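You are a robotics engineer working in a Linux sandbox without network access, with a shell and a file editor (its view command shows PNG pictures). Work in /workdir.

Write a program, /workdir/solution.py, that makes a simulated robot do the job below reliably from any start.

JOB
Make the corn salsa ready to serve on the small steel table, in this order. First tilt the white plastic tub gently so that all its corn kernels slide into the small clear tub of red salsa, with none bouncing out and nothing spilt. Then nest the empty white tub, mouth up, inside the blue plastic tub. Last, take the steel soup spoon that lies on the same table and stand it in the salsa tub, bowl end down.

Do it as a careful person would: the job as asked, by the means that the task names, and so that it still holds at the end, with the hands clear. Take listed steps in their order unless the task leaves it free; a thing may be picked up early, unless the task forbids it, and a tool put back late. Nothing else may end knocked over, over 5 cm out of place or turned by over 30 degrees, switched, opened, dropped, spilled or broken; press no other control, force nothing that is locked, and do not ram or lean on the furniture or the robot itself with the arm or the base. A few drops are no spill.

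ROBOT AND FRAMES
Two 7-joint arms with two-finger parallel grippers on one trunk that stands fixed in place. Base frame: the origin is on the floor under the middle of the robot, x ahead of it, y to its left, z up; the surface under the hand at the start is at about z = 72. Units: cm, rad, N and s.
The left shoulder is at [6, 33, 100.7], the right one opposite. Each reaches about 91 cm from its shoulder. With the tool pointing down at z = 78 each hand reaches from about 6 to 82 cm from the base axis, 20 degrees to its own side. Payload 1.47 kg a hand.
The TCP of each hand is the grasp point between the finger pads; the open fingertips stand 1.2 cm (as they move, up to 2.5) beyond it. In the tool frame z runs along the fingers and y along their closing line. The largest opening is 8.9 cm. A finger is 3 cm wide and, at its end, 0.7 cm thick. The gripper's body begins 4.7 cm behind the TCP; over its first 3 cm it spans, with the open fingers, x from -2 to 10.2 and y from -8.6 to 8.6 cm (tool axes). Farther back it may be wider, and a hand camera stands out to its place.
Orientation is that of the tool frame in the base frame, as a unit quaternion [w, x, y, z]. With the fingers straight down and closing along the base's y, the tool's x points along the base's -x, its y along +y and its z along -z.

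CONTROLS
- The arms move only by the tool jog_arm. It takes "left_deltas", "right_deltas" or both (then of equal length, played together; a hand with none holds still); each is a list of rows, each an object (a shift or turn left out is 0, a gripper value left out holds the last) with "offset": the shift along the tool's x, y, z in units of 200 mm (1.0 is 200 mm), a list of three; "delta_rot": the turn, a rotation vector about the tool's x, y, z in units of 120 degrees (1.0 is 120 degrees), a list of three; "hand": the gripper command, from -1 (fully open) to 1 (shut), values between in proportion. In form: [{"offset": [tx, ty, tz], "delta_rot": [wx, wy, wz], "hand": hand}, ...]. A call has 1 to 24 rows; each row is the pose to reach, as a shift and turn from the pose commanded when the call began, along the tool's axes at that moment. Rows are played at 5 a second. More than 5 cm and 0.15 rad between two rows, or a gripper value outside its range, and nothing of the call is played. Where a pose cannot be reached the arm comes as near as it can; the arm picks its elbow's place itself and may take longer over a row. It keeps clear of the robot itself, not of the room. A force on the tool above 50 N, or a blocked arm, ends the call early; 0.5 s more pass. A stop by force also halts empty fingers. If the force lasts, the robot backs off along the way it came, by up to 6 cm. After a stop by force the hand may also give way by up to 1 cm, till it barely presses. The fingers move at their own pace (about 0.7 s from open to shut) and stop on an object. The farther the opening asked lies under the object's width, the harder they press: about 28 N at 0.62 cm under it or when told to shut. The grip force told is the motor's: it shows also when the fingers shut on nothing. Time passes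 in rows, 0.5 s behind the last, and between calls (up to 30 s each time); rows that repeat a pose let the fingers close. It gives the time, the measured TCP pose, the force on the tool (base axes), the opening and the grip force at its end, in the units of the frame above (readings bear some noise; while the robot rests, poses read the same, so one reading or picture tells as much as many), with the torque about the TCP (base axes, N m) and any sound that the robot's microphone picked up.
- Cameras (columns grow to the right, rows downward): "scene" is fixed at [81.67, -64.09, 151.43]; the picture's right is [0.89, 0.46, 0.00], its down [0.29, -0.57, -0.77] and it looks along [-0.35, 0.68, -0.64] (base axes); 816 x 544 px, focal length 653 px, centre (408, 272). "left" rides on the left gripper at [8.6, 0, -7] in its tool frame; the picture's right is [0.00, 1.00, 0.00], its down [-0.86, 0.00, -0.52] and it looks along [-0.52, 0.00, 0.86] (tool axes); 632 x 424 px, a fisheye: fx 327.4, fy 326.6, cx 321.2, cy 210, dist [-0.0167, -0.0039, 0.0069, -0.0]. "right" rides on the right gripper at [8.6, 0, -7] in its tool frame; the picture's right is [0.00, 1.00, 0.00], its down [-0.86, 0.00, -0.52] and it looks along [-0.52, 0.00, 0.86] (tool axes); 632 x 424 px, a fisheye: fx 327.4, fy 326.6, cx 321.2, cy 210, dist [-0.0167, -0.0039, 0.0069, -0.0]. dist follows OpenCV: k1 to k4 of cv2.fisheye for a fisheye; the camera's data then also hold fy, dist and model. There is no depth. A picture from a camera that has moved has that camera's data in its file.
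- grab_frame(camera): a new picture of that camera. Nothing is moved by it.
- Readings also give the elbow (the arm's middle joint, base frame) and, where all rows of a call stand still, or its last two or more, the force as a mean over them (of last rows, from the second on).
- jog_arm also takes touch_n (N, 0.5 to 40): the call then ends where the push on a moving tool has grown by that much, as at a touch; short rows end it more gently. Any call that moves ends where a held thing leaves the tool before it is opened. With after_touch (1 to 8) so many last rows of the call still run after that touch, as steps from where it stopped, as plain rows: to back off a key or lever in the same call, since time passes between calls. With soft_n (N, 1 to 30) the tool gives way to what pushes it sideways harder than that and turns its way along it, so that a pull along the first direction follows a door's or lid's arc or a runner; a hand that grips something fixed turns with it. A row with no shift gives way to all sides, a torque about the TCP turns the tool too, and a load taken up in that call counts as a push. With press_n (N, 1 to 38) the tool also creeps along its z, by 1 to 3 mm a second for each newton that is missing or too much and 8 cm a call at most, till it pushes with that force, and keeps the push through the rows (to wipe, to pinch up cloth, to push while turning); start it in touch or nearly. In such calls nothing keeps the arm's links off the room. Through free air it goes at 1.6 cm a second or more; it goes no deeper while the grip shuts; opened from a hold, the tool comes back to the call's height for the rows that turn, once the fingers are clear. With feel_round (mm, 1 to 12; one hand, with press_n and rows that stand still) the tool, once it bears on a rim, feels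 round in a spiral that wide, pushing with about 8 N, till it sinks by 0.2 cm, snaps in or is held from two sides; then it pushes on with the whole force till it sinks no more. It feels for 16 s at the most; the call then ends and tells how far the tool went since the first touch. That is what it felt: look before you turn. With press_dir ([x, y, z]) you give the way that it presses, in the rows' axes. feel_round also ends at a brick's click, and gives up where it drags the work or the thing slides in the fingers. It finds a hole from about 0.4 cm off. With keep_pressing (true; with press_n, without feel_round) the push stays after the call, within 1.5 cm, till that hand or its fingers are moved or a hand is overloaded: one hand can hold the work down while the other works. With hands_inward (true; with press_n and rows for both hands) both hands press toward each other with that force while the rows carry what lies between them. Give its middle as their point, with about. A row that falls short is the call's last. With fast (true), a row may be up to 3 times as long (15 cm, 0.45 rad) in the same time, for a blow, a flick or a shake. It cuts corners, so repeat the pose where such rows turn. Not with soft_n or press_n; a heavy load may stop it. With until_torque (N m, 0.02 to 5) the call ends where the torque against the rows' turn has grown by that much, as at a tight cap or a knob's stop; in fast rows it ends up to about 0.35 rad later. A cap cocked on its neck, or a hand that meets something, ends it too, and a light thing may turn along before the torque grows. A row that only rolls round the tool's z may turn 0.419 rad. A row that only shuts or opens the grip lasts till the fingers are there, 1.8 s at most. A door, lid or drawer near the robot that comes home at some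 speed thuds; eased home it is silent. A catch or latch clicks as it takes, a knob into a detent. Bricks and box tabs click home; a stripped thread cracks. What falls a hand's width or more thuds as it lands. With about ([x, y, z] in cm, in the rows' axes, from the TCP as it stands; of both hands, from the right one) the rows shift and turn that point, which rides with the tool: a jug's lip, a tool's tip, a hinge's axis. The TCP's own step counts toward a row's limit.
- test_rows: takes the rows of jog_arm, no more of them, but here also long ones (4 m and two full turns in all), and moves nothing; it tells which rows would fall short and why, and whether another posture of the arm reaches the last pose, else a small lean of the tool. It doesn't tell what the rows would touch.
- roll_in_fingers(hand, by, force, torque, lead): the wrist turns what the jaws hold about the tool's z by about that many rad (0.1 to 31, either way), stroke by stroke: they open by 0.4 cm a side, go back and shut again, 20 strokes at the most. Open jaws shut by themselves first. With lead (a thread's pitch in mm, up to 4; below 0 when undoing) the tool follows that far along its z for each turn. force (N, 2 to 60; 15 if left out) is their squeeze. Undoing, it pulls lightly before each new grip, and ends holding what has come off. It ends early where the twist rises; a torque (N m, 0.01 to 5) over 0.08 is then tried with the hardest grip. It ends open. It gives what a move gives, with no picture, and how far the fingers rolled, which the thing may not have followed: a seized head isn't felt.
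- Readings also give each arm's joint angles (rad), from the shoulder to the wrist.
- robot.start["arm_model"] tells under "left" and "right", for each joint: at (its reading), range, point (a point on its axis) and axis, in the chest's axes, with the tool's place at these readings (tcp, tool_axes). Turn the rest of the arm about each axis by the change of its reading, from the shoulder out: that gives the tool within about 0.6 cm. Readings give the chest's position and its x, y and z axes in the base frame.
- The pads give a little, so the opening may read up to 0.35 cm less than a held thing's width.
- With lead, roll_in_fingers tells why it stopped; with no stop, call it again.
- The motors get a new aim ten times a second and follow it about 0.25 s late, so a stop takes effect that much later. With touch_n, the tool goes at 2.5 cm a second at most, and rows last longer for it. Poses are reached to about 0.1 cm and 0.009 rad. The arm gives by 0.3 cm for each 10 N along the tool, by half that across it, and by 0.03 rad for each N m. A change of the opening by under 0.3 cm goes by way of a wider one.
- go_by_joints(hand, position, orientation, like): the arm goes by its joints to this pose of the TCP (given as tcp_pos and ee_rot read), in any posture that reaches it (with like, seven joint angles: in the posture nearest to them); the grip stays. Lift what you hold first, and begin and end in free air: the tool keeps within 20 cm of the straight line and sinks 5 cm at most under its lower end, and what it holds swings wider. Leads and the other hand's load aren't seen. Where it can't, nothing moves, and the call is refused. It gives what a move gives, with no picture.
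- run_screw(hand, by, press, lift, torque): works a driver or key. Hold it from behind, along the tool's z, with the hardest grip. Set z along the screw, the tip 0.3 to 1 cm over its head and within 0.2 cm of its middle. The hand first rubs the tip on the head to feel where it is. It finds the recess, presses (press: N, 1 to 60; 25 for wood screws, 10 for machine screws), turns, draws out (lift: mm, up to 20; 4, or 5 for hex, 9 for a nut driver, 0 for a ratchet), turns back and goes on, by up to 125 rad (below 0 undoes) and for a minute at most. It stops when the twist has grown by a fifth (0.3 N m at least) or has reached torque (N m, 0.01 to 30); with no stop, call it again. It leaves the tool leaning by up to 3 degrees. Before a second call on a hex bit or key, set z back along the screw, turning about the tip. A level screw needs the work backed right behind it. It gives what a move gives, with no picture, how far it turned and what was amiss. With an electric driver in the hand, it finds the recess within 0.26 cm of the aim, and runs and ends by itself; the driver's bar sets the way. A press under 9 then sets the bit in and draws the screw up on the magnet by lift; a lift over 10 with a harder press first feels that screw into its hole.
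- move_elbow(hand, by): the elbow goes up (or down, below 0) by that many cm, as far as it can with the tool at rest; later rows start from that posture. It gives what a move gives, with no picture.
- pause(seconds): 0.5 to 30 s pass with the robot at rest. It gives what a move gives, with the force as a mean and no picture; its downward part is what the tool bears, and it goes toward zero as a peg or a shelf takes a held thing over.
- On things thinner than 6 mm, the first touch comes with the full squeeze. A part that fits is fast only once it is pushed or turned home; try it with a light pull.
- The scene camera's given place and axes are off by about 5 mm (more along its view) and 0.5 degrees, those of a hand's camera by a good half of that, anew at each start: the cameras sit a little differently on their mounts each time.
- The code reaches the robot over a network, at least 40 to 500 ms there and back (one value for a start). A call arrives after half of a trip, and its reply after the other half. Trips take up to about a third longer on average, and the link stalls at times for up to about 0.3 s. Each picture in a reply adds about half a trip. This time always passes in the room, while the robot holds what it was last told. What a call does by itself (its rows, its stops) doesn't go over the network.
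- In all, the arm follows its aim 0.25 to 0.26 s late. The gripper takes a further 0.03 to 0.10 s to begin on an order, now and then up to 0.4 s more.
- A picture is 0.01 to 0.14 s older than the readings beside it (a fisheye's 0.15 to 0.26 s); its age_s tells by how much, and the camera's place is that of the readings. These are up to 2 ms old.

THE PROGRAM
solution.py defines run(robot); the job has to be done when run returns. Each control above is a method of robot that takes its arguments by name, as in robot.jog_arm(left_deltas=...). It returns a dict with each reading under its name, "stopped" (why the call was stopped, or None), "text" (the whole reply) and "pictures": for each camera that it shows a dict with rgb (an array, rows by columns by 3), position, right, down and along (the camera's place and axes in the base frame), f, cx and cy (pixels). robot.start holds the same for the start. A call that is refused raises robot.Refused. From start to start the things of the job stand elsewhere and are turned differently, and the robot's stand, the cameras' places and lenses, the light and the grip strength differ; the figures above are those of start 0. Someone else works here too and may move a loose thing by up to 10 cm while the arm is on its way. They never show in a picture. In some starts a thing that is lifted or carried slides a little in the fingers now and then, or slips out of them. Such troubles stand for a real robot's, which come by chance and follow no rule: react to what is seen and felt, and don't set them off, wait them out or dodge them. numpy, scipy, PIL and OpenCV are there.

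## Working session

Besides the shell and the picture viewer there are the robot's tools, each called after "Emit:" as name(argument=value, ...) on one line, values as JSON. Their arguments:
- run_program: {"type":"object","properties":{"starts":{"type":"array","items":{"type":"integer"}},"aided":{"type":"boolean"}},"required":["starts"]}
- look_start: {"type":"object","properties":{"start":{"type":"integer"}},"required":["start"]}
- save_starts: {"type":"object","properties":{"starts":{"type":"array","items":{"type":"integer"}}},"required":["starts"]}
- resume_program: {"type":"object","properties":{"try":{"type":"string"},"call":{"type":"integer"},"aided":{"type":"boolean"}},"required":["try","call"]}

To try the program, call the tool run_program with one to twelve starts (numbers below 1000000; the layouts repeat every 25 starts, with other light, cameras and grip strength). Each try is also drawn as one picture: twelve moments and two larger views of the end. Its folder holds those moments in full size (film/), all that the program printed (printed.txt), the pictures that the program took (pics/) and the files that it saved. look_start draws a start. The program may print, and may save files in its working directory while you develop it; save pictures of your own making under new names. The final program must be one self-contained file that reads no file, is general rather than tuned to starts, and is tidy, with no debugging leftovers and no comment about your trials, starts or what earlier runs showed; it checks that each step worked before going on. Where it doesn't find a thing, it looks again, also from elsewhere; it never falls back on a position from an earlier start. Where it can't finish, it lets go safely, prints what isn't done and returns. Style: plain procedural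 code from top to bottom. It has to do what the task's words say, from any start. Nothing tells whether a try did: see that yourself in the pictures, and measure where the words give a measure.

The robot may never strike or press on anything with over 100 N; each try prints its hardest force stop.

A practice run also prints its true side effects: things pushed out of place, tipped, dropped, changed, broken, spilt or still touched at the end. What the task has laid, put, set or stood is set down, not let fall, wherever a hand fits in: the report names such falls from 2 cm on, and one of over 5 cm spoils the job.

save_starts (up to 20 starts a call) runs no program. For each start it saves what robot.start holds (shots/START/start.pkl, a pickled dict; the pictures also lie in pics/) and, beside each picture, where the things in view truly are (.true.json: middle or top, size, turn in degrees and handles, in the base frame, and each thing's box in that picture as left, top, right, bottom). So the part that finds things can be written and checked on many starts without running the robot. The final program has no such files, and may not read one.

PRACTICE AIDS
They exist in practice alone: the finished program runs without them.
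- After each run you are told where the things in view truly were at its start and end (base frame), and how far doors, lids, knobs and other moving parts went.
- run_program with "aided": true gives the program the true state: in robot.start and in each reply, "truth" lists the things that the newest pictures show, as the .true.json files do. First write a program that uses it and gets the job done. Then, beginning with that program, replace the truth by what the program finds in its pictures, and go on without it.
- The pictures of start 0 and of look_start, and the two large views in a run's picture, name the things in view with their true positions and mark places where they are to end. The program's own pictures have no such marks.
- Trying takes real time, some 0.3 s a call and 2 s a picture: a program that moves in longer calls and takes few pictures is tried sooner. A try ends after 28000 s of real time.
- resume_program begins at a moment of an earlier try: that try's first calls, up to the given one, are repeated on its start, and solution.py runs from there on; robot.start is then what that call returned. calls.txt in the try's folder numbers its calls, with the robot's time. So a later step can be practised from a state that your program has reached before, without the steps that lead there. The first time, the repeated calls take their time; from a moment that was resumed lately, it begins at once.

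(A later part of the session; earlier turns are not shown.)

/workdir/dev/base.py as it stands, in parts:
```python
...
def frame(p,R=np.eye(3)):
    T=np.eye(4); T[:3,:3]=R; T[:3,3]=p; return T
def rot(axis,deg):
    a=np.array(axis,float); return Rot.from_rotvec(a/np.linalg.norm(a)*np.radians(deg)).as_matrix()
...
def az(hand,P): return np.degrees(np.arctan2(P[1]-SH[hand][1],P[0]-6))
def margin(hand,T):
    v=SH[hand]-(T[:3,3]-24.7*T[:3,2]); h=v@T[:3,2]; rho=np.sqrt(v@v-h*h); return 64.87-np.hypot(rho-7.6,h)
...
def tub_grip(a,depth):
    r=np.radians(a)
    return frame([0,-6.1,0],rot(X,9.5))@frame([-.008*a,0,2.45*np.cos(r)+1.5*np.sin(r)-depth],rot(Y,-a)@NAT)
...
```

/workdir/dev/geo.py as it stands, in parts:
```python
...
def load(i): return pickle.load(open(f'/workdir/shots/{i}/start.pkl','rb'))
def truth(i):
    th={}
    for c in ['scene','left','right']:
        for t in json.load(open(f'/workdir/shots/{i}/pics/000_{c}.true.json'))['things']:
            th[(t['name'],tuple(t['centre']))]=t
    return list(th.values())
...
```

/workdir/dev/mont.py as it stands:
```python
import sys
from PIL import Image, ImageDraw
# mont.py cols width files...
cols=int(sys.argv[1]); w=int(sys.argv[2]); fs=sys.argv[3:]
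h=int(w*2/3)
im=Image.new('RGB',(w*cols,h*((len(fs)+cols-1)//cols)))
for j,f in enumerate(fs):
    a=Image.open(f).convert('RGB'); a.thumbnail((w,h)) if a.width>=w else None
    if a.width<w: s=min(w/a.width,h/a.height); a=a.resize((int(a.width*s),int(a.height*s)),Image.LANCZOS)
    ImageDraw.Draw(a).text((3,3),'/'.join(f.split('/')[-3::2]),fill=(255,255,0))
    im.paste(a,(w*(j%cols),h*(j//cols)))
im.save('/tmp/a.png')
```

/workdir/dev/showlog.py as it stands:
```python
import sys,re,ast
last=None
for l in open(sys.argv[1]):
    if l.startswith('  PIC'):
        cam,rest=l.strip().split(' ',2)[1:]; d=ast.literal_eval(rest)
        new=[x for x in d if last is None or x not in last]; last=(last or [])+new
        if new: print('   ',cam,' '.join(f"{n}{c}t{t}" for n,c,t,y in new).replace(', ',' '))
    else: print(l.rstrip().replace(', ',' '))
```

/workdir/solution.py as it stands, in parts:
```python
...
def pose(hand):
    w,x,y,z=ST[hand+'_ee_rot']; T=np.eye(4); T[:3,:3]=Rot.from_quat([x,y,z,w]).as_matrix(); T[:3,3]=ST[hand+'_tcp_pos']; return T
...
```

```bash
cd /workdir && python3 dev/mont.py 2 760 runs/009_start7/pics/047_scene.png runs/009_start7/pics/045_right.png runs/009_start7/pics/044_left.png $(ls runs/009_start5/pics/*scene.png | sed -n 3p); python3 dev/showlog.py runs/009_start7/log.txt | sed -n 8,40p | cut -c1-140; python3 - <<'EOF'
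import sys; sys.path.insert(0,'/workdir/dev')
from geo import *
s=load(0); print(s['arm_model']['left'])
EOF
```

```text
left 20.4 [87.35 20.28 85.23] err 0.4 0.01 Fz 1.3 w 3.51 q [0.1 1.1 0.1 1.0 0.3 0.5 -0.9] elb 110
left 23.4 [87.45 19.76 79.86] err 0.2 0.0 Fz -0.4 w 3.51 q [0.1 1.2 0.1 0.9 0.3 0.5 -0.9] elb 107
grip 0.98 21.5
left 27.8 [87.33 20.04 92.16] err 0.3 0.01 Fz -0.1 w 0.9 q [0.1 1.0 0.1 0.9 0.3 0.7 -0.8] elb 112
    left plast[91.4 24.3 88.6]t3
right 32.0 [67.3 -33.9 93.26] err 0.2 0.01 Fz -1.1 w 8.85 q [-0.2 1.3 -0.5 0.7 1.6 2.2 -2.1] elb 105
left 35.0 [67.64 2.15 92.53] err 0.2 0.01 Fz -0.1 w 0.9 q [0.3 0.5 0.2 1.8 0.4 0.3 -0.9] elb 125
    left plast[72.7 5.1 89.1]t2
    right plast[72.7 5.0 89.0]t2
left 38.6 [55.84 -13.97 97.1] err 0.3 0.0 Fz -1.1 w 0.9 q [0.6 0.4 0.1 1.9 0.5 0.2 -0.0] elb 126
left 41.5 [57.1 -11.81 96.63] err 0.4 0.01 Fz -0.3 w 0.9 q [0.2 0.4 0.6 1.9 1.2 0.3 -0.7] elb 126
    left plast[57.5 -11.6 89.8]t58
left 46.5 [58.06 -10.08 96.19] err 0.1 0.0 Fz -0.7 w 0.9 q [0.0 0.5 0.6 1.9 1.4 0.4 -0.8] elb 125
    left plast[58.0 -10.8 89.4]t66
left 51.2 [58.73 -8.4 95.46] err 0.1 0.0 Fz -0.7 w 0.9 q [-0.1 0.5 0.6 1.9 1.6 0.6 -1.0] elb 124
    left plast[58.2 -10.1 88.9]t76
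left 55.9 [59.58 -6.77 95.02] err 0.1 0.01 Fz -0.8 w 0.9 q [-0.1 0.6 0.7 1.9 1.7 0.7 -1.0] elb 123
    left plast[58.7 -9.4 88.8]t84
left 60.6 [60.22 -4.92 95.36] err 0.2 0.01 Fz -0.9 w 0.9 q [-0.2 0.6 0.7 1.9 1.7 0.9 -1.0] elb 123
    left plast[58.9 -8.4 89.6]t94
left 65.3 [61.24 -3.34 95.26] err 0.1 0.0 Fz -0.6 w 0.9 q [-0.3 0.7 0.7 1.9 1.7 1.0 -1.0] elb 120
    left plast[59.6 -7.6 90.2]t103
left 70.0 [62.11 -1.46 94.79] err 0.1 0.01 Fz -0.5 w 0.9 q [-0.3 0.8 0.7 1.8 1.7 1.1 -1.0] elb 118
    left plast[60.1 -6.4 90.4]t111
    right plast[60.2 -6.3 90.4]t111
left 74.2 [56.07 -14.19 96.0] err 0.2 0.01 Fz -0.2 w 0.9 q [0.6 0.4 0.2 1.9 0.6 0.2 -0.1] elb 126
left 78.8 [81.3 13.76 91.97] err 0.2 0.0 Fz -0.4 w 0.9 q [0.1 0.8 0.1 1.3 0.3 0.5 -0.9] elb 118
    left plast[85.7 17.6 88.5]t1
left 81.0 [76.33 2.29 91.19] err 0.1 0.01 Fz 0.5 w 0.9 q [0.3 0.7 0.2 1.4 0.2 0.4 -0.8] elb 119
    left plast[81.2 5.2 87.7]t2
    right plast[81.2 5.3 87.7]t2
left 85.8 [76.41 2.47 84.2] err 0.2 0.0 Fz -0.2 w 0.9 q [0.2 0.9 0.2 1.4 0.2 0.3 -0.9] elb 116
grip 1.96 0.0
{'at': [1.19328, -0.44855, -0.4674, 1.87728, -0.19757, 1.66819, -2.39424], 'range': [[-3.05433, 3.05433], [-2.02458, 2.05949], [-3.05433, 3.05433], [-0.05236, 3.15905], [-3.05433, 3.05433], [-1.65806, 3.10669], [-3.05433, 3.05433]], 'point': [[6.0, 33.0, 0.0], [6.0, 33.0, 0.0], [1.32, 44.81, 26.4], [5.07, 41.76, 28.43], [30.57, 20.22, 39.33], [30.57, 20.22, 39.33], [36.15, 15.05, 29.63]], 'axis': [[0.0, 0.0, -1.0], [0.9296, 0.3686, 0.0], [0.1599, -0.4031, -0.9011], [0.6802, 0.7065, -0.1954], [-0.7302, 0.6762, -0.0973], [0.6794, 0.7337, 0.0], [0.0, 0.0001, 1.0]], 'slides': [False, False, False, False, False, False, False], 'tcp': [36.15, 15.05, 14.65], 'tool_axes': [[-1.0, -0.0003, 0.0], [-0.0003, 1.0, -0.0001], [0.0, -0.0001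, -1.0]]}
```

View /tmp/a.png

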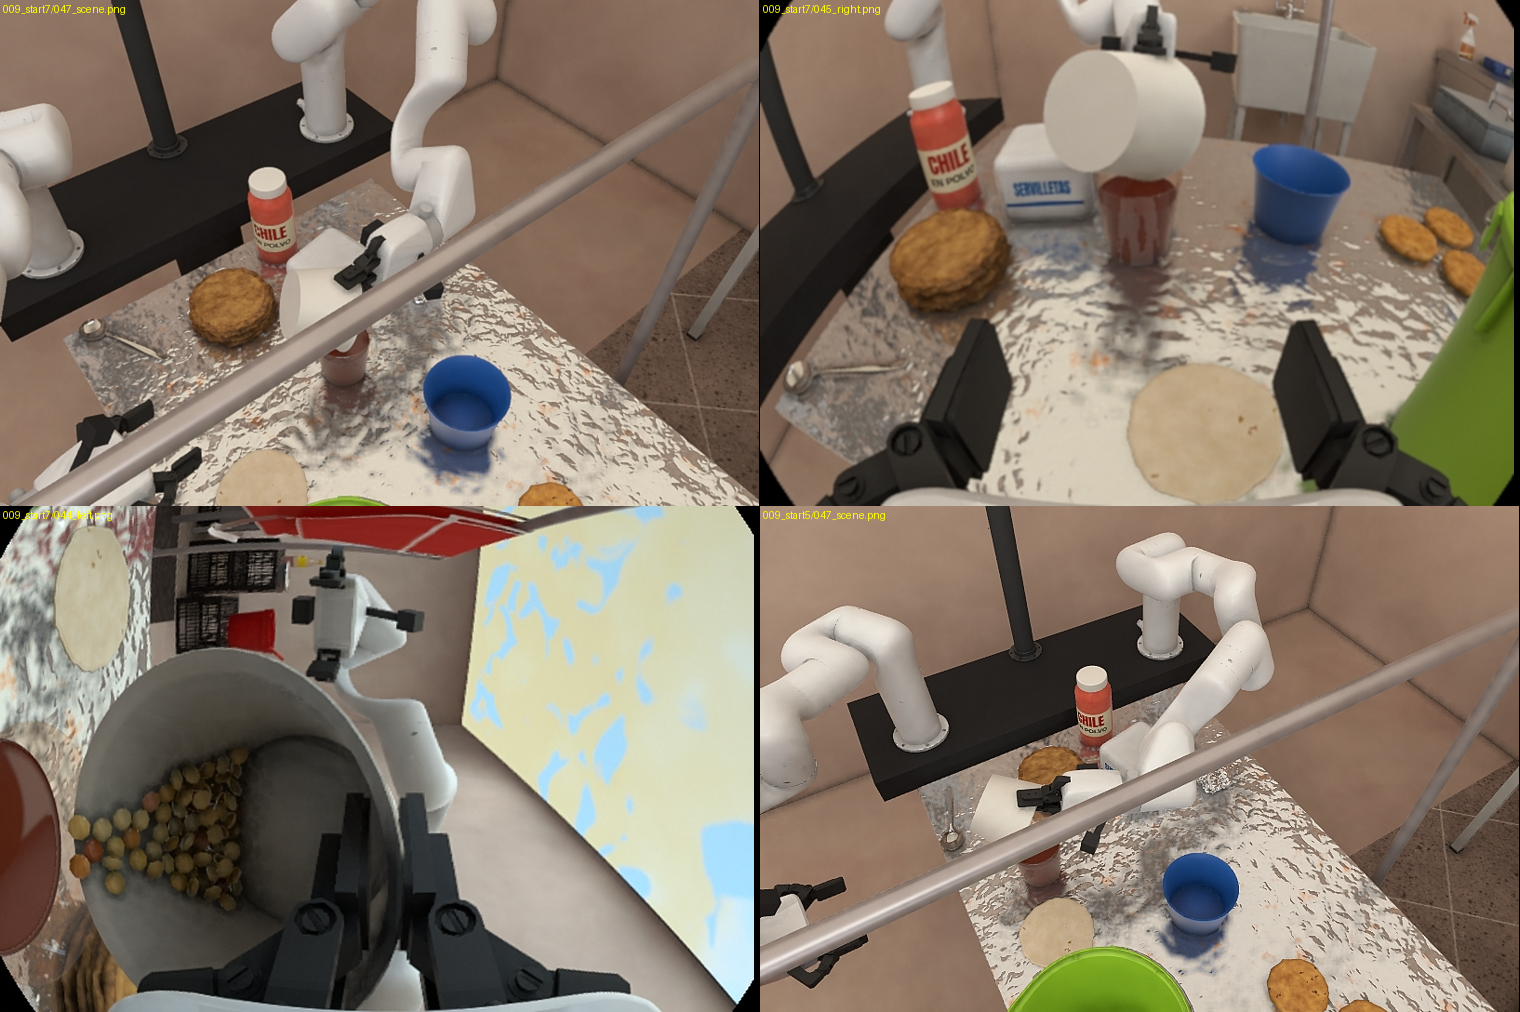

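```bash
cd /workdir/dev && cat > pourcheck.py <<'EOF'
exec(open('base.py').read())
import geo
def lay(i):
    t=geo.truth(i); tubs=sorted([x['centre'] for x in t if x['name']=='plastic tub'],key=lambda c:c[1])
    S=[x['centre'] for x in t if x['name']=='salsa tub'][0]
    return np.array(tubs[-1]),np.array(tubs[0]),np.array(S)
def at(S,daz,phi,th,H,e=1.6):
    d=rot(Z,daz)@X; Rt=rot(np.cross(Z,d),th); lip=Rt@(6.5*d); foot=Rt@(5*d-9*Z)
    p=S-e*d; p[2]=82.2+0.7+max(0,lip[2]-foot[2])
    return frame(p-lip,Rt@rot(Z,daz-90+phi))@H
for a,phi,dd in [(25,0,98),(30,30,98),(30,30,90),(30,30,80),(35,30,90),(30,45,85),(35,45,85),(35,45,75)]:
    H=tub_grip(a,4); out=[]
    for S in ([53,-23,0],[70,-2,0],[70,-15,0],[62,-25,0],[52,0,0]):
        S=np.array(S,float); daz=az('left',S)+dd
        m=[margin('left',at(S,daz,phi,th,H)) for th in range(35,131,5)]
        out.append('%5.1f@%d'%(min(m),35+5*np.argmin(m)))
    T=at(S,daz,phi,128,H)
    print(a,phi,dd,out,'axis end z %.1f cam z %.1f'%((T@[0,0,-29,1])[2],(T@[10,0,-7,1])[2]),'tool az rel %.0f'%(np.degrees(np.arctan2(T[1,2],T[0,2]))-az('left',S)))
for i in range(15):
    try: print(i,*[x[:2] for x in lay(i)])
    except Exception as e: print(i,e)
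EOF
python3 pourcheck.py
```

```text
25 0 98 ['  6.2@130', '  6.4@130', ' -0.1@130', ' -0.6@130', ' 20.4@130'] axis end z 80.8 cam z 88.3 tool az rel -54
30 30 98 ['  1.8@35', '  1.9@35', ' -4.9@35', ' -5.5@35', ' 17.0@130'] axis end z 86.1 cam z 85.3 tool az rel -60
30 30 90 [' -1.2@130', ' -1.1@130', ' -7.5@130', ' -8.1@130', ' 13.2@130'] axis end z 86.1 cam z 85.3 tool az rel -68
30 30 80 [' -6.0@130', ' -5.9@130', '-12.3@130', '-12.9@130', '  8.5@130'] axis end z 86.1 cam z 85.3 tool az rel -78
35 30 90 ['  0.7@130', '  0.9@130', ' -5.6@130', ' -6.2@130', ' 15.3@130'] axis end z 87.7 cam z 85.5 tool az rel -64
30 45 85 [' -7.4@130', ' -7.3@130', '-13.7@130', '-14.3@130', '  7.2@130'] axis end z 87.3 cam z 83.6 tool az rel -80
35 45 85 [' -5.7@130', ' -5.6@130', '-12.1@130', '-12.6@130', '  9.0@130'] axis end z 89.2 cam z 83.9 tool az rel -77
35 45 75 ['-10.4@130', '-10.3@130', '-16.8@130', '-17.4@130', '  4.4@130'] axis end z 89.2 cam z 83.9 tool az rel -87
0 [72.2 29. ] [70.4  4.8] [ 57.7 -10.3]
1 [75.7 25.8] [75.8  5.5] [57.7 -0.8]
2 [90.5 26. ] [68.  10.8] [ 52.5 -20.6]
3 [82.6 29.8] [77. 12.] [69.6 -2. ]
4 [75.6 26.8] [75.5  2.9] [52.5 -6.6]
5 [75.1 18.1] [75.1 -1.3] [ 52.9 -23.1]
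6 [73.9 28.2] [79.7 10. ] [55.6 -6.8]
7 [91.4 24.2] [81.2  5.7] [61.2 -3.1]
8 [80.8 24.3] [74.2  4.6] [ 53.1 -15.2]
9 [85.1 21.1] [73.6 -3.4] [ 55.4 -12.7]
10 [76.2 25.1] [70.4 -0.5] [ 53.8 -14.8]
11 [80.9 26.7] [70.7  3. ] [52.5 -6.6]
12 [72.4 33. ] [70.9  8.4] [52.5 -8.5]
13 [77.  24.7] [74.5  3.1] [ 67.5 -12.9]
14 [76.9 22.5] [71.6  1.9] [53.2 -4.8]
```

```bash
cd /workdir/dev && cat > pourcheck2.py <<'EOF'
exec(open('pourcheck.py').read().split('for a,phi')[0])
for S in ([53,-23,0],[67.5,-12.9,0],[70,-15,0],[66,-22,0],[71,-26,0]):
  S=np.array(S,float); print(S[:2],np.hypot(S[0]-6,S[1]-33).round(1))
  for a in (25,30,35,40,45):
    H=tub_grip(a,4); line=''
    for phi in (0,15,30):
        best=max((min(margin('left',at(S,az('left',S)+dd,phi,th,H)) for th in range(65,131,5)),dd) for dd in range(80,131,5))
        m98=min(margin('left',at(S,az('left',S)+100,phi,th,H)) for th in range(65,131,5))
        T=at(S,0,phi,128,H)
        line+='  phi%d: %.1f dd%d (%.1f@100) z%.1f'%(phi,*best,m98,(T@[0,0,-29,1])[2])
    print('  ',a,line)
EOF
python3 pourcheck2.py
```

```text
[ 53. -23.] 73.1
   25   phi0: 11.3 dd120 (7.1@100) z80.8  phi15: 8.8 dd130 (4.6@100) z83.1  phi30: 6.1 dd130 (1.5@100) z84.7
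   30   phi0: 12.2 dd115 (9.1@100) z81.4  phi15: 9.5 dd120 (6.7@100) z84.1  phi30: 6.6 dd130 (3.5@100) z86.1
   35   phi0: 13.1 dd110 (10.9@100) z82.0  phi15: 10.3 dd110 (8.6@100) z85.2  phi30: 7.0 dd120 (5.4@100) z87.7
   40   phi0: 14.1 dd105 (12.7@100) z82.8  phi15: 11.3 dd105 (10.4@100) z86.4  phi30: 7.7 dd110 (7.1@100) z89.2
   45   phi0: 14.8 dd105 (14.2@100) z83.6  phi15: 12.1 dd105 (12.1@100) z87.6  phi30: 8.6 dd100 (8.6@100) z90.9
[ 67.5 -12.9] 76.7
   25   phi0: 7.6 dd120 (3.8@100) z80.8  phi15: 5.2 dd130 (1.3@100) z83.1  phi30: 2.5 dd130 (-1.8@100) z84.7
   30   phi0: 8.6 dd115 (5.8@100) z81.4  phi15: 5.9 dd120 (3.3@100) z84.1  phi30: 3.0 dd130 (0.2@100) z86.1
   35   phi0: 9.5 dd110 (7.6@100) z82.0  phi15: 6.7 dd110 (5.3@100) z85.2  phi30: 3.4 dd120 (2.0@100) z87.7
   40   phi0: 10.4 dd105 (9.3@100) z82.8  phi15: 7.7 dd105 (7.0@100) z86.4  phi30: 4.1 dd110 (3.8@100) z89.2
   45   phi0: 11.2 dd105 (10.8@100) z83.6  phi15: 8.6 dd100 (8.6@100) z87.6  phi30: 5.0 dd100 (5.0@100) z90.9
[ 70. -15.] 80.0
   25   phi0: 4.4 dd120 (0.8@100) z80.8  phi15: 1.9 dd130 (-1.7@100) z83.1  phi30: -0.7 dd130 (-4.8@100) z84.7
   30   phi0: 5.3 dd115 (2.7@100) z81.4  phi15: 2.6 dd120 (0.3@100) z84.1  phi30: -0.3 dd130 (-2.9@100) z86.1
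   35   phi0: 6.3 dd110 (4.6@100) z82.0  phi15: 3.5 dd110 (2.2@100) z85.2  phi30: 0.2 dd120 (-1.0@100) z87.7
   40   phi0: 7.2 dd105 (6.2@100) z82.8  phi15: 4.4 dd105 (4.0@100) z86.4  phi30: 0.8 dd110 (0.7@100) z89.2
   45   phi0: 7.9 dd105 (7.7@100) z83.6  phi15: 5.4 dd100 (5.4@100) z87.6  phi30: 1.8 dd100 (1.8@100) z90.9
[ 66. -22.] 81.4
   25   phi0: 3.0 dd120 (-0.5@100) z80.8  phi15: 0.5 dd130 (-3.0@100) z83.1  phi30: -2.1 dd130 (-6.1@100) z84.7
   30   phi0: 3.9 dd115 (1.5@100) z81.4  phi15: 1.2 dd120 (-1.0@100) z84.1  phi30: -1.6 dd130 (-4.1@100) z86.1
   35   phi0: 4.9 dd110 (3.3@100) z82.0  phi15: 2.1 dd110 (0.9@100) z85.2  phi30: -1.2 dd120 (-2.3@100) z87.7
   40   phi0: 5.8 dd105 (4.9@100) z82.8  phi15: 3.0 dd105 (2.7@100) z86.4  phi30: -0.5 dd110 (-0.7@100) z89.2
   45   phi0: 6.5 dd105 (6.4@100) z83.6  phi15: 4.0 dd100 (4.0@100) z87.6  phi30: 0.4 dd100 (0.4@100) z90.9
[ 71. -26.] 87.8
   25   phi0: -3.4 dd120 (-6.4@100) z80.8  phi15: -5.8 dd130 (-8.9@100) z83.1  phi30: -8.4 dd130 (-12.0@100) z84.7
   30   phi0: -2.5 dd115 (-4.5@100) z81.4  phi15: -5.1 dd120 (-6.9@100) z84.1  phi30: -8.0 dd130 (-10.1@100) z86.1
   35   phi0: -1.5 dd110 (-2.7@100) z82.0  phi15: -4.3 dd110 (-5.1@100) z85.2  phi30: -7.6 dd120 (-8.3@100) z87.7
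   40   phi0: -0.6 dd105 (-1.1@100) z82.8  phi15: -3.4 dd105 (-3.4@100) z86.4  phi30: -6.9 dd110 (-7.0@100) z89.2
   45   phi0: 0.3 dd100 (0.3@100) z83.6  phi15: -2.4 dd100 (-2.4@100) z87.6  phi30: -6.0 dd100 (-6.0@100) z90.9
```

```bash
cd /workdir/dev && cat > p_head.py <<'EOF'
"""Pour the corn into the salsa, nest the white tub in the blue one, stand the spoon in the salsa."""
import cv2
import numpy as np
from scipy.spatial.transform import Rotation

# Sizes of the things (cm). A tub's frame lies in the middle of its mouth, with z out of it.
TABLE = 72.0
TUB_RIM, TUB_FOOT, TUB_HEIGHT, TUB_TAPER = 6.5, 5.0, 9.0, 9.5
NESTED_RISE = 3.1
SALSA_RIM, SALSA_FOOT, SALSA_HEIGHT = 4.9, 3.85, 10.2
# The spoon's frame lies on the table under its middle, with x toward the bowl.
SPOON_TIP = np.array([8.85, 0.0, 1.1])
SPOON_HOLD = 3.3

SHOULDER = {"left": np.array([6.0, 33.0, 100.7]), "right": np.array([6.0, -33.0, 100.7])}
WRIST_UPRIGHT = [[0.2, -0.3, -0.1, 2.3, 0.0, 1.0, 0.0]]
WRIST_FLIPPED = [[0.2, -0.3, 0.0, 2.5, 2.7, -0.8, 0.0], [0.2, -0.3, 0.0, 2.5, -2.7, -0.8, 0.0]]
SHUT = 1.0

X, Y, Z = np.eye(3)
inv = np.linalg.inv
readings = {}


class Unfinished(Exception):
    """A step could not be done."""


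# ---------------------------------------------------------------- geometry

def turn(axis, degrees):
    return Rotation.from_rotvec(np.asarray(axis) * np.radians(degrees)).as_matrix()


def heading(degrees):
    return turn(Z, degrees) @ X


def frame(position, axes=np.eye(3)):
    T = np.eye(4)
    T[:3, :3], T[:3, 3] = axes, position
    return T


def raised(T, height):
    return frame(height * Z) @ T


def placed(T, points):
    return np.asarray(points) @ T[:3, :3].T + T[:3, 3]


def apart(A, B):
    """Distance (cm) and angle (rad) between two frames."""
    return np.linalg.norm(A[:3, 3] - B[:3, 3]), Rotation.from_matrix(A[:3, :3].T @ B[:3, :3]).magnitude()


def blend(A, B, share):
    twist = Rotation.from_matrix(A[:3, :3].T @ B[:3, :3]).as_rotvec()
    return frame(A[:3, 3] + share * (B[:3, 3] - A[:3, 3]), A[:3, :3] @ Rotation.from_rotvec(share * twist).as_matrix())


def between(A, B, step=3.5, angle=0.12):
    distance, twist = apart(A, B)
    count = int(np.ceil(max(distance / step, twist / angle, 1)))
    return [blend(A, B, (i + 1) / count) for i in range(count)]


def wrapped(degrees):
    return (degrees + 180) % 360 - 180


def bearing(hand, point):
    """Direction (degrees) in which a shoulder sees a point."""
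    return np.degrees(np.arctan2(point[1] - SHOULDER[hand][1], point[0] - SHOULDER[hand][0]))


def tool_pose(position, yaw, lean):
    """Fingers down, camera on the side of yaw, then the fingers raised by lean toward that side."""
    return frame(position, turn(Z, yaw) @ turn(Y, -lean) @ np.diag([1.0, -1.0, -1.0]))


def spare_reach(hand, T):
    """How much farther (cm) the arm could stretch at this pose."""
    arm = SHOULDER[hand] - placed(T, [0, 0, -24.7])
    along = arm @ T[:3, 2]
    return 64.87 - np.hypot(np.sqrt(max(arm @ arm - along ** 2, 0)) - 7.6, along)


# ---------------------------------------------------------------- moving

def tcp(hand):
    w, x, y, z = readings[hand + "_ee_rot"]
    return frame(readings[hand + "_tcp_pos"], Rotation.from_quat([x, y, z, w]).as_matrix())


def opening(hand):
    return readings[hand + "_grip_width"]


def follow(robot, hand, path, **options):
    """Play poses as rows. True if the hand got to the last one unhindered."""
    if "touch_n" not in options:
        path = path + path[-1:] * 2
    for first in range(0, len(path), 24):
        steps = [inv(tcp(hand)) @ T for T in path[first:first + 24]]
        if np.linalg.norm(steps[0][:3, 3]) > 4.9 or apart(steps[0], np.eye(4))[1] > 0.149:
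            return False
        rows = [{"offset": (D[:3, 3] / 20).tolist(),
                 "delta_rot": (Rotation.from_matrix(D[:3, :3]).as_rotvec() / np.radians(120)).tolist()}
                for D in steps]
        readings.update(robot.jog_arm(**{hand + "_deltas": rows}, **options))
        if readings["stopped"]:
            return False
    distance, twist = apart(tcp(hand), path[-1])
    return distance < 0.8 and twist < 0.06


def move(robot, hand, *goals, step=3.5, angle=0.11, **options):
    path = [tcp(hand)]
    for goal in goals:
        path += between(path[-1], goal, step, angle)
    return follow(robot, hand, path[1:], **options)


def set_fingers(robot, hand, width):
    """Open the fingers to a width (cm); 0 shuts them with full force."""
    readings.update(robot.jog_arm(**{hand + "_deltas": [{"hand": SHUT - 2 * width / 8.9}] * 4}))


def swing(robot, hand, goal):
    """Move to a pose, turning about the vertical the way that the last joint has room for."""
    def yaw_to_arm(T):
        return np.degrees(np.arctan2(T[0, 1], -T[1, 1])) - bearing(hand, T[:3, 3])

    start = tcp(hand)
    joint = np.degrees(readings[hand + "_joint angles"][6])
    sweep = (wrapped(yaw_to_arm(goal)) - joint - wrapped(yaw_to_arm(start) - joint)
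             + bearing(hand, goal[:3, 3]) - bearing(hand, start[:3, 3]))
    unturned = frame(goal[:3, 3], turn(Z, -sweep) @ goal[:3, :3])
    stages = []
    for share in np.linspace(0, 1, 2 + int(abs(sweep) / 60))[1:]:
        T = blend(start, unturned, share)
        stages.append(frame(T[:3, 3], turn(Z, share * sweep) @ T[:3, :3]))
    return move(robot, hand, *stages)


def change_posture(robot, hand, goal, postures):
    x, y, z, w = Rotation.from_matrix(goal[:3, :3]).as_quat()
    for like in postures:
        try:
            readings.update(robot.go_by_joints(hand=hand, position=goal[:3, 3].tolist(),
                                               orientation=[w, x, y, z], like=like))
        except robot.Refused:
            continue
        return not readings["stopped"]
    return False


def look(robot, camera):
    return robot.grab_frame(camera=camera)["pictures"][camera]


EOF
cat > e8.py <<'EOF'
import json
LOG=open('log.txt','w')
def log(*a): print(*a,file=LOG,flush=True)
TR={}; NCALL=[0]
def wrap_robot(robot):
    for name in ('jog_arm','grab_frame','pause','go_by_joints','test_rows','move_elbow'):
        def w(f,name):
            def g(**k):
                r=f(**k); NCALL[0]+=1
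                if name in('jog_arm','go_by_joints'):
                    h=k.get('hand') or ('left' if 'left_deltas' in k else 'right')
                    log(NCALL[0],name[:3],h,r['clock'],r[h+'_tcp_pos'],'w',r[h+'_grip_width'],'q',np.round(r[h+'_joint angles'],1).tolist(),'elb',round(r[h+'_elbow'][2]),'F',r[h+'_force'],(r['stopped'] or '')[:80],*[l[:100] for l in r['text'].split('\n') if 'sound' in l.lower() or 'heard' in l.lower()])
                if name=='grab_frame' and 'truth' in r: TR['t']=r['truth']
                return r
            return g
        setattr(robot,name,w(getattr(robot,name),name))
KN={}
def snap(robot,cam,tag,**extra):
    p=look(robot,cam)
    for t in TR['t']:
        if t['name']=='salsa tub': KN['salsa']=t
        if t['name']=='soup spoon': KN['spoon']=t
    tubs=[t for t in TR['t'] if t['name']=='plastic tub']
    if 'white' not in KN and len(tubs)==2: KN['white']=max(tubs,key=lambda t:t['centre'][1]); KN['blue']=min(tubs,key=lambda t:t['centre'][1])
    elif 'white' in KN:
        for t in tubs:
            isw = t['centre'][2]>77.2 or (not KN.get('lifted') and np.linalg.norm(np.subtract(t['centre'],KN['white']['centre']))<np.linalg.norm(np.subtract(t['centre'],KN['blue']['centre'])))
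            KN['white' if isw else 'blue']=t
    log('PIC',json.dumps(dict(n=NCALL[0],cam=cam,tag=tag,tcp=tcp(cam).round(4).tolist() if cam!='scene' else None,truth={k:[v['centre'],v['tilt'],v['yaw']] for k,v in KN.items() if k!='lifted'},**{k:np.round(v,4).tolist() for k,v in extra.items()})))
    return p
def pos(k,z): return np.r_[KN[k]['centre'][:2],z]
def rim_grip(lean):
    r=np.radians(lean)
    return frame([0,-6.1,0],turn(X,TUB_TAPER))@tool_pose([-.008*lean,0,2.45*np.cos(r)+1.5*np.sin(r)-4.0],0,lean)
def upright(P,a): return frame(P,turn(Z,bearing('left',P)-np.degrees(np.arctan2(10,24.7*np.sin(np.radians(a))))))
def pouring(S,way,side,tilt,H):
    d=heading(way); R=turn(np.cross(Z,d),tilt); lip=R@(TUB_RIM*d); foot=R@(TUB_FOOT*d-TUB_HEIGHT*Z)
    T=frame(S-1.6*d+(1.0+max(0,lip[2]-foot[2]))*Z-lip,R@turn(Z,way-90+side))
    return raised(T,max(0,86.3-placed(T@H,[0,0,-29])[2]))
def run(robot):
    wrap_robot(robot); readings.update(robot.start)
    move(robot,'right',frame([38,-30,112],tcp('right')[:3,:3])); swing(robot,'right',tool_pose([46,-26,104],0,22)); set_fingers(robot,'right',2.9)
    move(robot,'left',frame([42,30,112],tcp('left')[:3,:3])); swing(robot,'left',tool_pose([62,16,107],-10,42)); set_fingers(robot,'left',3.6)
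    snap(robot,'left','survey'); snap(robot,'scene','survey'); snap(robot,'right','survey')
    move(robot,'right',tool_pose([42,-56,100],65,72))
    a=35
    for k in range(4):
        H=rim_grip(a); G=lambda: upright(pos('white',81),a)@H
        move(robot,'left',raised(G(),12)); snap(robot,'left','white12')
        move(robot,'left',raised(G(),5.4)); W=pos('white',81); snap(robot,'left','white5')
        if np.linalg.norm(W-pos('white',81))>.3: continue
        T=upright(W,a); ok=move(robot,'left',T@H,step=.6,touch_n=5); snap(robot,'left','white0')
        if ok and np.linalg.norm(W-pos('white',81))<.5:
            set_fingers(robot,'left',0); H=inv(T)@tcp('left'); snap(robot,'left','held0',H=H)
            if move(robot,'left',raised(T@H,13),step=1,angle=.05) and opening('left')>.4: break
        set_fingers(robot,'left',3.6); move(robot,'left',raised(tcp('left'),8)); snap(robot,'left','white12')
    KN['lifted']=1
    snap(robot,'left','held',H=H)
    def carry(T,step=2,angle=.06): return follow(robot,'left',[P@H for P in between(tcp('left')@inv(H),T,step,angle)])
    for k in range(3):
        S=pos('salsa',82.2); f=bearing('left',S)
        carry(upright(S+14*heading(f+70)+11.8*Z,a)); snap(robot,'left','salsa_look',H=H)
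        if np.linalg.norm(S-pos('salsa',82.2))>1: continue
        for side in (25,15,0):
            if min(spare_reach('left',pouring(S,f+102,side,t,H)@H) for t in range(65,131,5))>2: break
        log('side',side)
        at=lambda t: pouring(S,f+102,side,t,H)
        carry(raised(at(40),1.5)); follow(robot,'left',[at(t)@H for t in np.arange(42,67,2)]); snap(robot,'left','pour66',H=H); snap(robot,'right','pour66')
        if np.linalg.norm(S-pos('salsa',82.2))<.5: break
    for t0 in range(66,126,10):
        follow(robot,'left',[at(t)@H for t in np.arange(t0+.5,t0+10.1,.5)]); snap(robot,'left','pour%d'%(t0+10),H=H)
    snap(robot,'scene','pourend')
    follow(robot,'left',[at(t)@H for t in np.arange(122,38,-4)]+[raised(at(40),1.5)@H])
    for k in range(3):
        B=pos('blue',81)
        carry(upright(B+13*heading(bearing('left',B)+90)+13*Z,a)); snap(robot,'left','blue_look',H=H)
        if np.linalg.norm(B-pos('blue',81))>1: continue
        carry(upright(B+11*Z,a)); snap(robot,'left','blue_over',H=H); snap(robot,'right','blue_over')
        if np.linalg.norm(B-pos('blue',81))<.5: break
    move(robot,'left',upright(B+5*Z,a)@H,step=.5,touch_n=3)
    move(robot,'left',upright(B+2*Z,a)@H,step=.2,touch_n=3); log('nest rise',(tcp('left')@inv(H))[2,3]-81)
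    set_fingers(robot,'left',2.4)
    move(robot,'left',raised(tcp('left'),11),step=1.5); snap(robot,'left','nested')
    move(robot,'left',tool_pose([55,32,104],-60,55))
    move(robot,'right',tool_pose([46,-26,104],0,22)); snap(robot,'right','survey2'); snap(robot,'scene','survey2')
    grip=tool_pose([-SPOON_HOLD-.4,0,2.7],180,-10)
    def spoon(): return frame(pos('spoon',72),turn(Z,KN['spoon']['yaw']))
    G=spoon()@grip
    away=np.cos(np.radians(KN['spoon']['yaw']-bearing('right',G[:3,3])))>0
    change_posture(robot,'right',raised(G,26),WRIST_FLIPPED if away else WRIST_UPRIGHT)
    for k in range(5):
        move(robot,'right',raised(spoon()@grip,14)); snap(robot,'right','spoon14')
        move(robot,'right',raised(spoon()@grip,8)); snap(robot,'right','spoon8')
        P=spoon(); G=P@grip
        move(robot,'right',raised(G,2.5)); snap(robot,'right','spoon2')
        if apart(P,spoon())[0]>.4: continue
        move(robot,'right',raised(G,-1),step=.25,touch_n=3); log('touch',tcp('right')[2,3]-G[2,3])
        set_fingers(robot,'right',0); Hs=inv(P)@tcp('right'); snap(robot,'right','spoon0',H=Hs)
        if opening('right')>.5 and move(robot,'right',raised(G,9),step=1) and opening('right')>.5: break
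        set_fingers(robot,'right',2.9); snap(robot,'right','spoonlost')
    snap(robot,'right','spoonheld',H=Hs)
    move(robot,'right',raised(G,28),step=2.5)
    S=pos('salsa',82.2); way=bearing('right',S)+35; u=heading(way)
    def stood(p,pitch): return frame(p,turn(Z,way+180)@turn(Y,pitch))@frame(-SPOON_TIP)@Hs
    change_posture(robot,'right',stood(S-12*u+12*Z,45),WRIST_UPRIGHT); snap(robot,'right','spoonfar',H=Hs)
    move(robot,'right',stood(S-11*u+4*Z,55)); snap(robot,'right','salsa_look2',H=Hs); snap(robot,'left','salsa_look2')
    S=pos('salsa',82.2)
    move(robot,'right',stood(S-1.0*u+2*Z,72),step=2); snap(robot,'right','spoonover',H=Hs); snap(robot,'left','spoonover')
    move(robot,'right',stood(S-1.0*u-7*Z,72),step=.5,touch_n=2)
    move(robot,'right',stood(S-1.0*u-10.5*Z,72),step=.2,touch_n=2); log('tip',placed(tcp('right')@inv(Hs),SPOON_TIP)); snap(robot,'left','spoonin');snap(robot,'scene','spoonin')
    set_fingers(robot,'right',3.2)
    move(robot,'right',tcp('right')@frame([0,0,-7]),step=1.5); snap(robot,'right','stood')
    move(robot,'right',tool_pose(S-10*u+18*Z,way,45)); snap(robot,'right','end'); snap(robot,'left','end'); snap(robot,'scene','end')
EOF
cat > showlog.py <<'EOF'
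import sys,json
last={}
for l in open(sys.argv[1]):
    if l.startswith('PIC'):
        d=json.loads(l[4:]); ch={k:v for k,v in d.get('truth',{}).items() if last.get(k)!=v}; last.update(ch)
        print('   ',d['n'],d['cam'],d['tag'],str(ch).replace(', ',' ').replace("'",''))
    else: print(l.rstrip().replace(', ',' '))
EOF
cat p_head.py e8.py > ../solution.py
```

```text
(no output)
```

Emit:
run_program(starts=[7,5], aided=true)

```text
start 7: the program ran to its end; ended at 152 s after 87 calls; force stops 0; side effects: none; picture: runs/013_start7/film.png
truly, at the start (base frame, cm): plastic tub middle [91.4, 24.2, 76.5], turned 30.0 degrees; salsa tub middle [61.2, -3.1, 77.1], turned 0.0 degrees; plastic tub middle [81.2, 5.7, 76.5], turned 13.0 degrees; soup spoon middle [33.3, -30.4, 72.9], turned -149.0 degrees; sealed chilli powder jar middle [31.0, 3.0, 81.5], turned 90.0 degrees; sealed napkin pack middle [47.0, 5.5, 77.0], turned 102.0 degrees; tostada middle [39.4, -12.1, 76.5], turned 30.0 degrees; tostada middle [39.8, -12.1, 75.8], turned -20.0 degrees; tostada middle [39.3, -11.6, 75.1], turned -70.0 degrees; tostada middle [39.8, -12.0, 74.4], turned -120.0 degrees; tostada middle [39.2, -12.1, 73.7], turned -170.0 degrees; tostada middle [39.9, -11.8, 73.0], turned 140.0 degrees; tostada middle [39.1, -11.9, 72.3], turned 90.0 degrees; foil ball middle [56.0, 19.9, 74.3], turned 120.0 degrees
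truly, at the end (base frame, cm): plastic tub middle [80.7, 5.4, 79.6], turned 18.0 degrees; salsa tub middle [61.2, -3.1, 77.1], turned 0.0 degrees; plastic tub middle [80.7, 5.4, 76.5], turned 18.0 degrees; soup spoon middle [62.5, -0.4, 80.0], turned -116.0 degrees; tostada middle [39.4, -12.1, 76.5], turned 30.0 degrees; tostada middle [39.8, -12.1, 75.8], turned -20.0 degrees; tostada middle [39.3, -11.6, 75.1], turned -70.0 degrees; sealed napkin pack middle [47.0, 5.5, 77.0], turned 102.0 degrees; tostada middle [39.8, -12.0, 74.4], turned -120.0 degrees; tostada middle [39.2, -12.1, 73.7], turned -170.0 degrees; tostada middle [39.9, -11.8, 73.0], turned 140.0 degrees; foil ball middle [56.0, 19.9, 74.3], turned 120.0 degrees; tostada middle [39.1, -11.9, 72.3], turned 90.0 degrees; tortilla middle [71.3, -25.7, 72.2]; sealed chilli powder jar middle [31.0, 3.0, 81.5], turned 90.0 degrees
truly, parts that move: bucket handle turns from 93 (shut) to -93 (open) degrees: 93 at the start, 93 to 93 on the way, 93 at the end

start 5: the program ran to its end; ended at 107 s after 79 calls; force stops 0; side effects: none; picture: runs/013_start5/film.png
truly, at the start (base frame, cm): plastic tub middle [75.1, 18.1, 76.5], turned 20.0 degrees; salsa tub middle [52.9, -23.1, 77.1], turned -80.0 degrees; plastic tub middle [75.1, -1.3, 76.5], turned 42.0 degrees; soup spoon middle [31.9, -34.6, 72.9], turned -14.0 degrees; tostada middle [34.4, -12.1, 76.5], turned 30.0 degrees; tostada middle [34.8, -12.1, 75.8], turned -20.0 degrees; tostada middle [34.3, -11.6, 75.1], turned -70.0 degrees
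truly, at the end (base frame, cm): plastic tub middle [75.1, -1.5, 79.7], turned 5.0 degrees; salsa tub middle [52.9, -23.1, 77.1], turned -80.0 degrees; plastic tub middle [75.1, -1.5, 76.5], turned 42.0 degrees; soup spoon middle [55.1, -20.7, 80.0], turned -133.0 degrees; tostada middle [34.4, -12.1, 76.5], turned 30.0 degrees; tostada middle [34.8, -12.1, 75.8], turned -20.0 degrees; foil ball middle [51.0, 19.9, 74.3], turned 120.0 degrees; tostada middle [34.3, -11.6, 75.1], turned -70.0 degrees; tostada middle [34.8, -12.0, 74.4], turned -120.0 degrees; tostada middle [34.2, -12.1, 73.7], turned -170.0 degrees; tortilla middle [66.3, -25.7, 72.2]; tostada middle [34.9, -11.8, 73.0], turned 140.0 degrees; tostada middle [34.1, -11.9, 72.3], turned 90.0 degrees; sealed napkin pack middle [42.0, 5.5, 77.0], turned 102.0 degrees; sealed chilli powder jar middle [26.0, 3.0, 81.5], turned 90.0 degrees
truly, parts that move: bucket handle turns from 93 (shut) to -93 (open) degrees: 93 at the start, 93 to 93 on the way, 93 at the end
```

```bash
cd /workdir && python3 dev/showlog.py runs/013_start5/log.txt | cut -c1-170 | sed -n 8,200p
```

```text
    8 left survey {salsa: [[52.9 -23.1 77.1] 0 -80.0] spoon: [[31.9 -34.6 72.9] 0 -14.0] white: [[75.1 18.1 76.5] 0 20.0] blue: [[75.1 -1.3 76.5] 0 42.0]}
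    9 scene survey {}
    10 right survey {}
11 jog right 20.6 [41.5 -28.24 108.49] w 2.87 q [2.6 -1.6 -0.5 1.9 -1.2 2.7 -3.1] elb 104 F [-0.2 0.3 -0.2]
12 jog left 22.9 [70.48 14.35 91.89] w 3.54 q [-0.3 0.5 0.6 1.9 -0.1 0.2 -0.6] elb 124 F [-0.2 -0.5 -0.1]
    13 left white12 {}
14 jog left 24.4 [70.49 14.3 85.24] w 3.54 q [-0.2 0.6 0.5 1.9 -0.2 0.1 -0.6] elb 122 F [-0.2 -0.8 -0.4]
    15 left white5 {}
16 jog left 27.2 [70.63 14.29 79.92] w 3.54 q [-0.2 0.7 0.5 1.9 -0.2 0.0 -0.6] elb 119 F [-0.9 0.1 -0.3]
    17 left white0 {}
18 jog left 29.0 [70.64 14.31 80.02] w 0.93 q [-0.2 0.7 0.4 1.9 -0.2 -0.0 -0.6] elb 119 F [-0.5 0.7 2.1]
    19 left held0 {white: [[75.2 18.1 76.6] 1 19.0]}
20 jog left 32.7 [70.79 14.39 92.93] w 0.93 q [-0.4 0.5 0.7 1.9 -0.1 0.3 -0.6] elb 124 F [-0.3 0.2 -1.2]
    21 left held {white: [[75.3 18.1 89.4] 2 19.0]}
22 jog left 37.5 [60.3 -19.57 92.89] w 0.93 q [0.3 0.8 0.6 1.5 -0.3 0.4 -0.5] elb 119 F [0.2 0.2 0.1]
    23 left salsa_look {white: [[66.1 -18.4 89.4] 1 -9.0]}
side 25
24 jog left 41.0 [51.87 -28.95 95.94] w 0.93 q [0.7 0.7 0.3 1.3 -0.2 0.6 0.4] elb 119 F [0.1 0.9 -0.5]
    25 left pour66 {white: [[54.2 -25.8 90.3] 27 27.0]}
    26 right pour66 {}
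    27 left pour76 {}
    28 left pour86 {}
    29 left pour96 {}
    30 left pour106 {}
    31 left pour116 {}
    32 left pour126 {}
    33 scene pourend {}
34 jog left 47.1 [76.1 6.91 92.98] w 0.93 q [-0.1 0.7 0.5 1.5 -0.2 0.4 -0.6] elb 120 F [0.2 -0.8 -1.2]
    35 left blue_look {white: [[81.0 10.2 89.5] 2 14.0]}
36 jog left 49.6 [69.83 -3.83 90.92] w 0.93 q [0.1 0.7 0.5 1.6 -0.2 0.3 -0.6] elb 120 F [0.1 0.3 -0.5]
    37 left blue_over {white: [[75.2 -1.3 87.5] 1 5.0]}
    38 right blue_over {}
39 jog left 52.7 [69.86 -3.8 85.03] w 0.93 q [0.1 0.8 0.5 1.6 -0.2 0.2 -0.6] elb 118 F [0.0 0.6 -0.8]
40 jog left 55.1 [69.78 -4.0 83.94] w 0.93 q [0.1 0.8 0.5 1.6 -0.2 0.2 -0.6] elb 117 F [0.6 0.0 0.6] stopped in row 9 (left hand): the force on the tool changed by as muc
nest rise 3.9241405994766154
41 jog left 56.6 [69.83 -3.91 83.94] w 2.47 q [0.1 0.8 0.5 1.6 -0.2 0.2 -0.6] elb 117 F [0.6 0.2 -0.2]
42 jog left 59.2 [69.82 -3.9 94.94] w 2.47 q [0.0 0.7 0.6 1.5 -0.2 0.4 -0.6] elb 121 F [0.3 0.1 0.2]
    43 left nested {white: [[75.1 -1.5 79.7] 0 5.0] blue: [[75.1 -1.5 76.5] 0 42.0]}
44 jog left 62.6 [55.06 32.04 103.98] w 2.47 q [-1.9 0.7 1.8 2.3 0.3 0.7 -1.4] elb 123 F [-0.5 -0.7 0.2]
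45 jog right 63.4 [41.53 -28.26 108.56] w 2.87 q [2.6 -1.6 -0.5 1.9 -1.2 2.7 -3.1] elb 104 F [0.5 -0.7 -0.9]
    46 right survey2 {}
    47 scene survey2 {}
48 go_ right 70.3 [28.3 -33.72 100.73] w 2.87 q [0.2 -0.5 -0.1 2.4 3.0 -1.1 0.4] elb 129 F [0.1 -0.3 0.5]
49 jog right 72.1 [28.22 -33.65 88.62] w 2.87 q [0.3 -0.4 -0.2 2.6 3.0 -0.7 0.5] elb 130 F [0.0 0.2 -0.3]
    50 right spoon14 {}
51 jog right 73.5 [28.35 -33.69 82.78] w 2.87 q [0.3 -0.2 -0.2 2.7 2.9 -0.5 0.5] elb 130 F [-0.3 0.2 -0.6]
    52 right spoon8 {}
53 jog right 75.0 [28.31 -33.67 77.15] w 2.87 q [0.3 -0.1 -0.2 2.8 2.9 -0.3 0.6] elb 130 F [0.4 0.5 -0.3]
    54 right spoon2 {}
55 jog right 78.0 [28.34 -33.7 74.71] w 2.87 q [0.3 0.0 -0.1 2.8 2.8 -0.2 0.8] elb 130 F [-0.2 -0.6 0.8] stopped in row 12 (right hand): the force on the tool changed by 
touch 0.009999999999990905
56 jog right 79.8 [28.33 -33.69 74.73] w 1.03 q [0.3 0.0 -0.1 2.8 2.8 -0.2 0.8] elb 130 F [-1.0 -0.4 1.2]
    57 right spoon0 {spoon: [[31.9 -34.6 72.9] 1 -14.0]}
58 jog right 82.6 [28.28 -33.81 83.69] w 1.03 q [0.3 -0.3 -0.2 2.7 2.9 -0.5 0.5] elb 130 F [-0.1 0.6 -0.1]
    59 right spoonheld {spoon: [[31.9 -34.7 81.9] 2 -14.0]}
60 jog right 85.2 [28.4 -33.63 102.66] w 1.03 q [0.3 -0.5 -0.2 2.3 3.0 -1.2 0.4] elb 129 F [-0.4 0.1 -0.3]
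    61 right spoonfar {spoon: [[32.0 -34.5 100.8] 1 -14.0]}
62 jog right 90.5 [49.49 -26.89 97.42] w 1.03 q [1.5 -0.6 -1.4 2.1 3.1 -0.5 2.3] elb 125 F [-0.4 -0.1 -1.0]
    63 right salsa_look2 {spoon: [[49.0 -27.3 93.3] 55 -133.0]}
    64 left salsa_look2 {}
65 jog right 92.5 [53.72 -22.11 96.61] w 1.03 q [1.7 -0.9 -1.5 2.2 2.8 -0.3 2.5] elb 119 F [-0.1 -1.3 -0.4]
    66 right spoonover {spoon: [[54.1 -21.7 92.5] 72 -134.0]}
    67 left spoonover {}
68 jog right 96.8 [53.8 -22.11 87.6] w 1.03 q [1.8 -1.0 -1.7 2.3 2.6 -0.1 2.4] elb 116 F [-0.2 -0.5 -1.4]
69 jog right 100.8 [53.84 -22.14 84.75] w 1.03 q [1.8 -1.0 -1.8 2.3 2.6 -0.0 2.4] elb 114 F [0.1 -0.1 -0.8] stopped in row 17 (right hand): the force on the tool changed 
tip [ 52.19230712 -23.82468888  72.33194926]
    70 left spoonin {spoon: [[54.2 -21.7 80.7] 71 -134.0]}
    71 scene spoonin {}
72 jog right 102.5 [53.86 -22.14 84.77] w 3.2 q [1.8 -1.0 -1.8 2.3 2.6 -0.0 2.4] elb 114 F [-0.3 0.3 1.1]
73 jog right 104.5 [49.63 -26.72 88.01] w 3.2 q [1.5 -1.1 -1.6 2.4 2.6 -0.2 2.4] elb 114 F [0.0 0.6 -0.1]
    74 right stood {spoon: [[55.1 -20.7 80.0] 62 -133.0]}
75 jog right 106.3 [46.01 -30.44 100.21] w 3.2 q [1.4 -0.8 -1.2 2.2 2.8 -0.7 2.5] elb 123 F [0.6 0.0 0.2]
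    76 right end {}
    77 left end {}
    78 scene end {}
```

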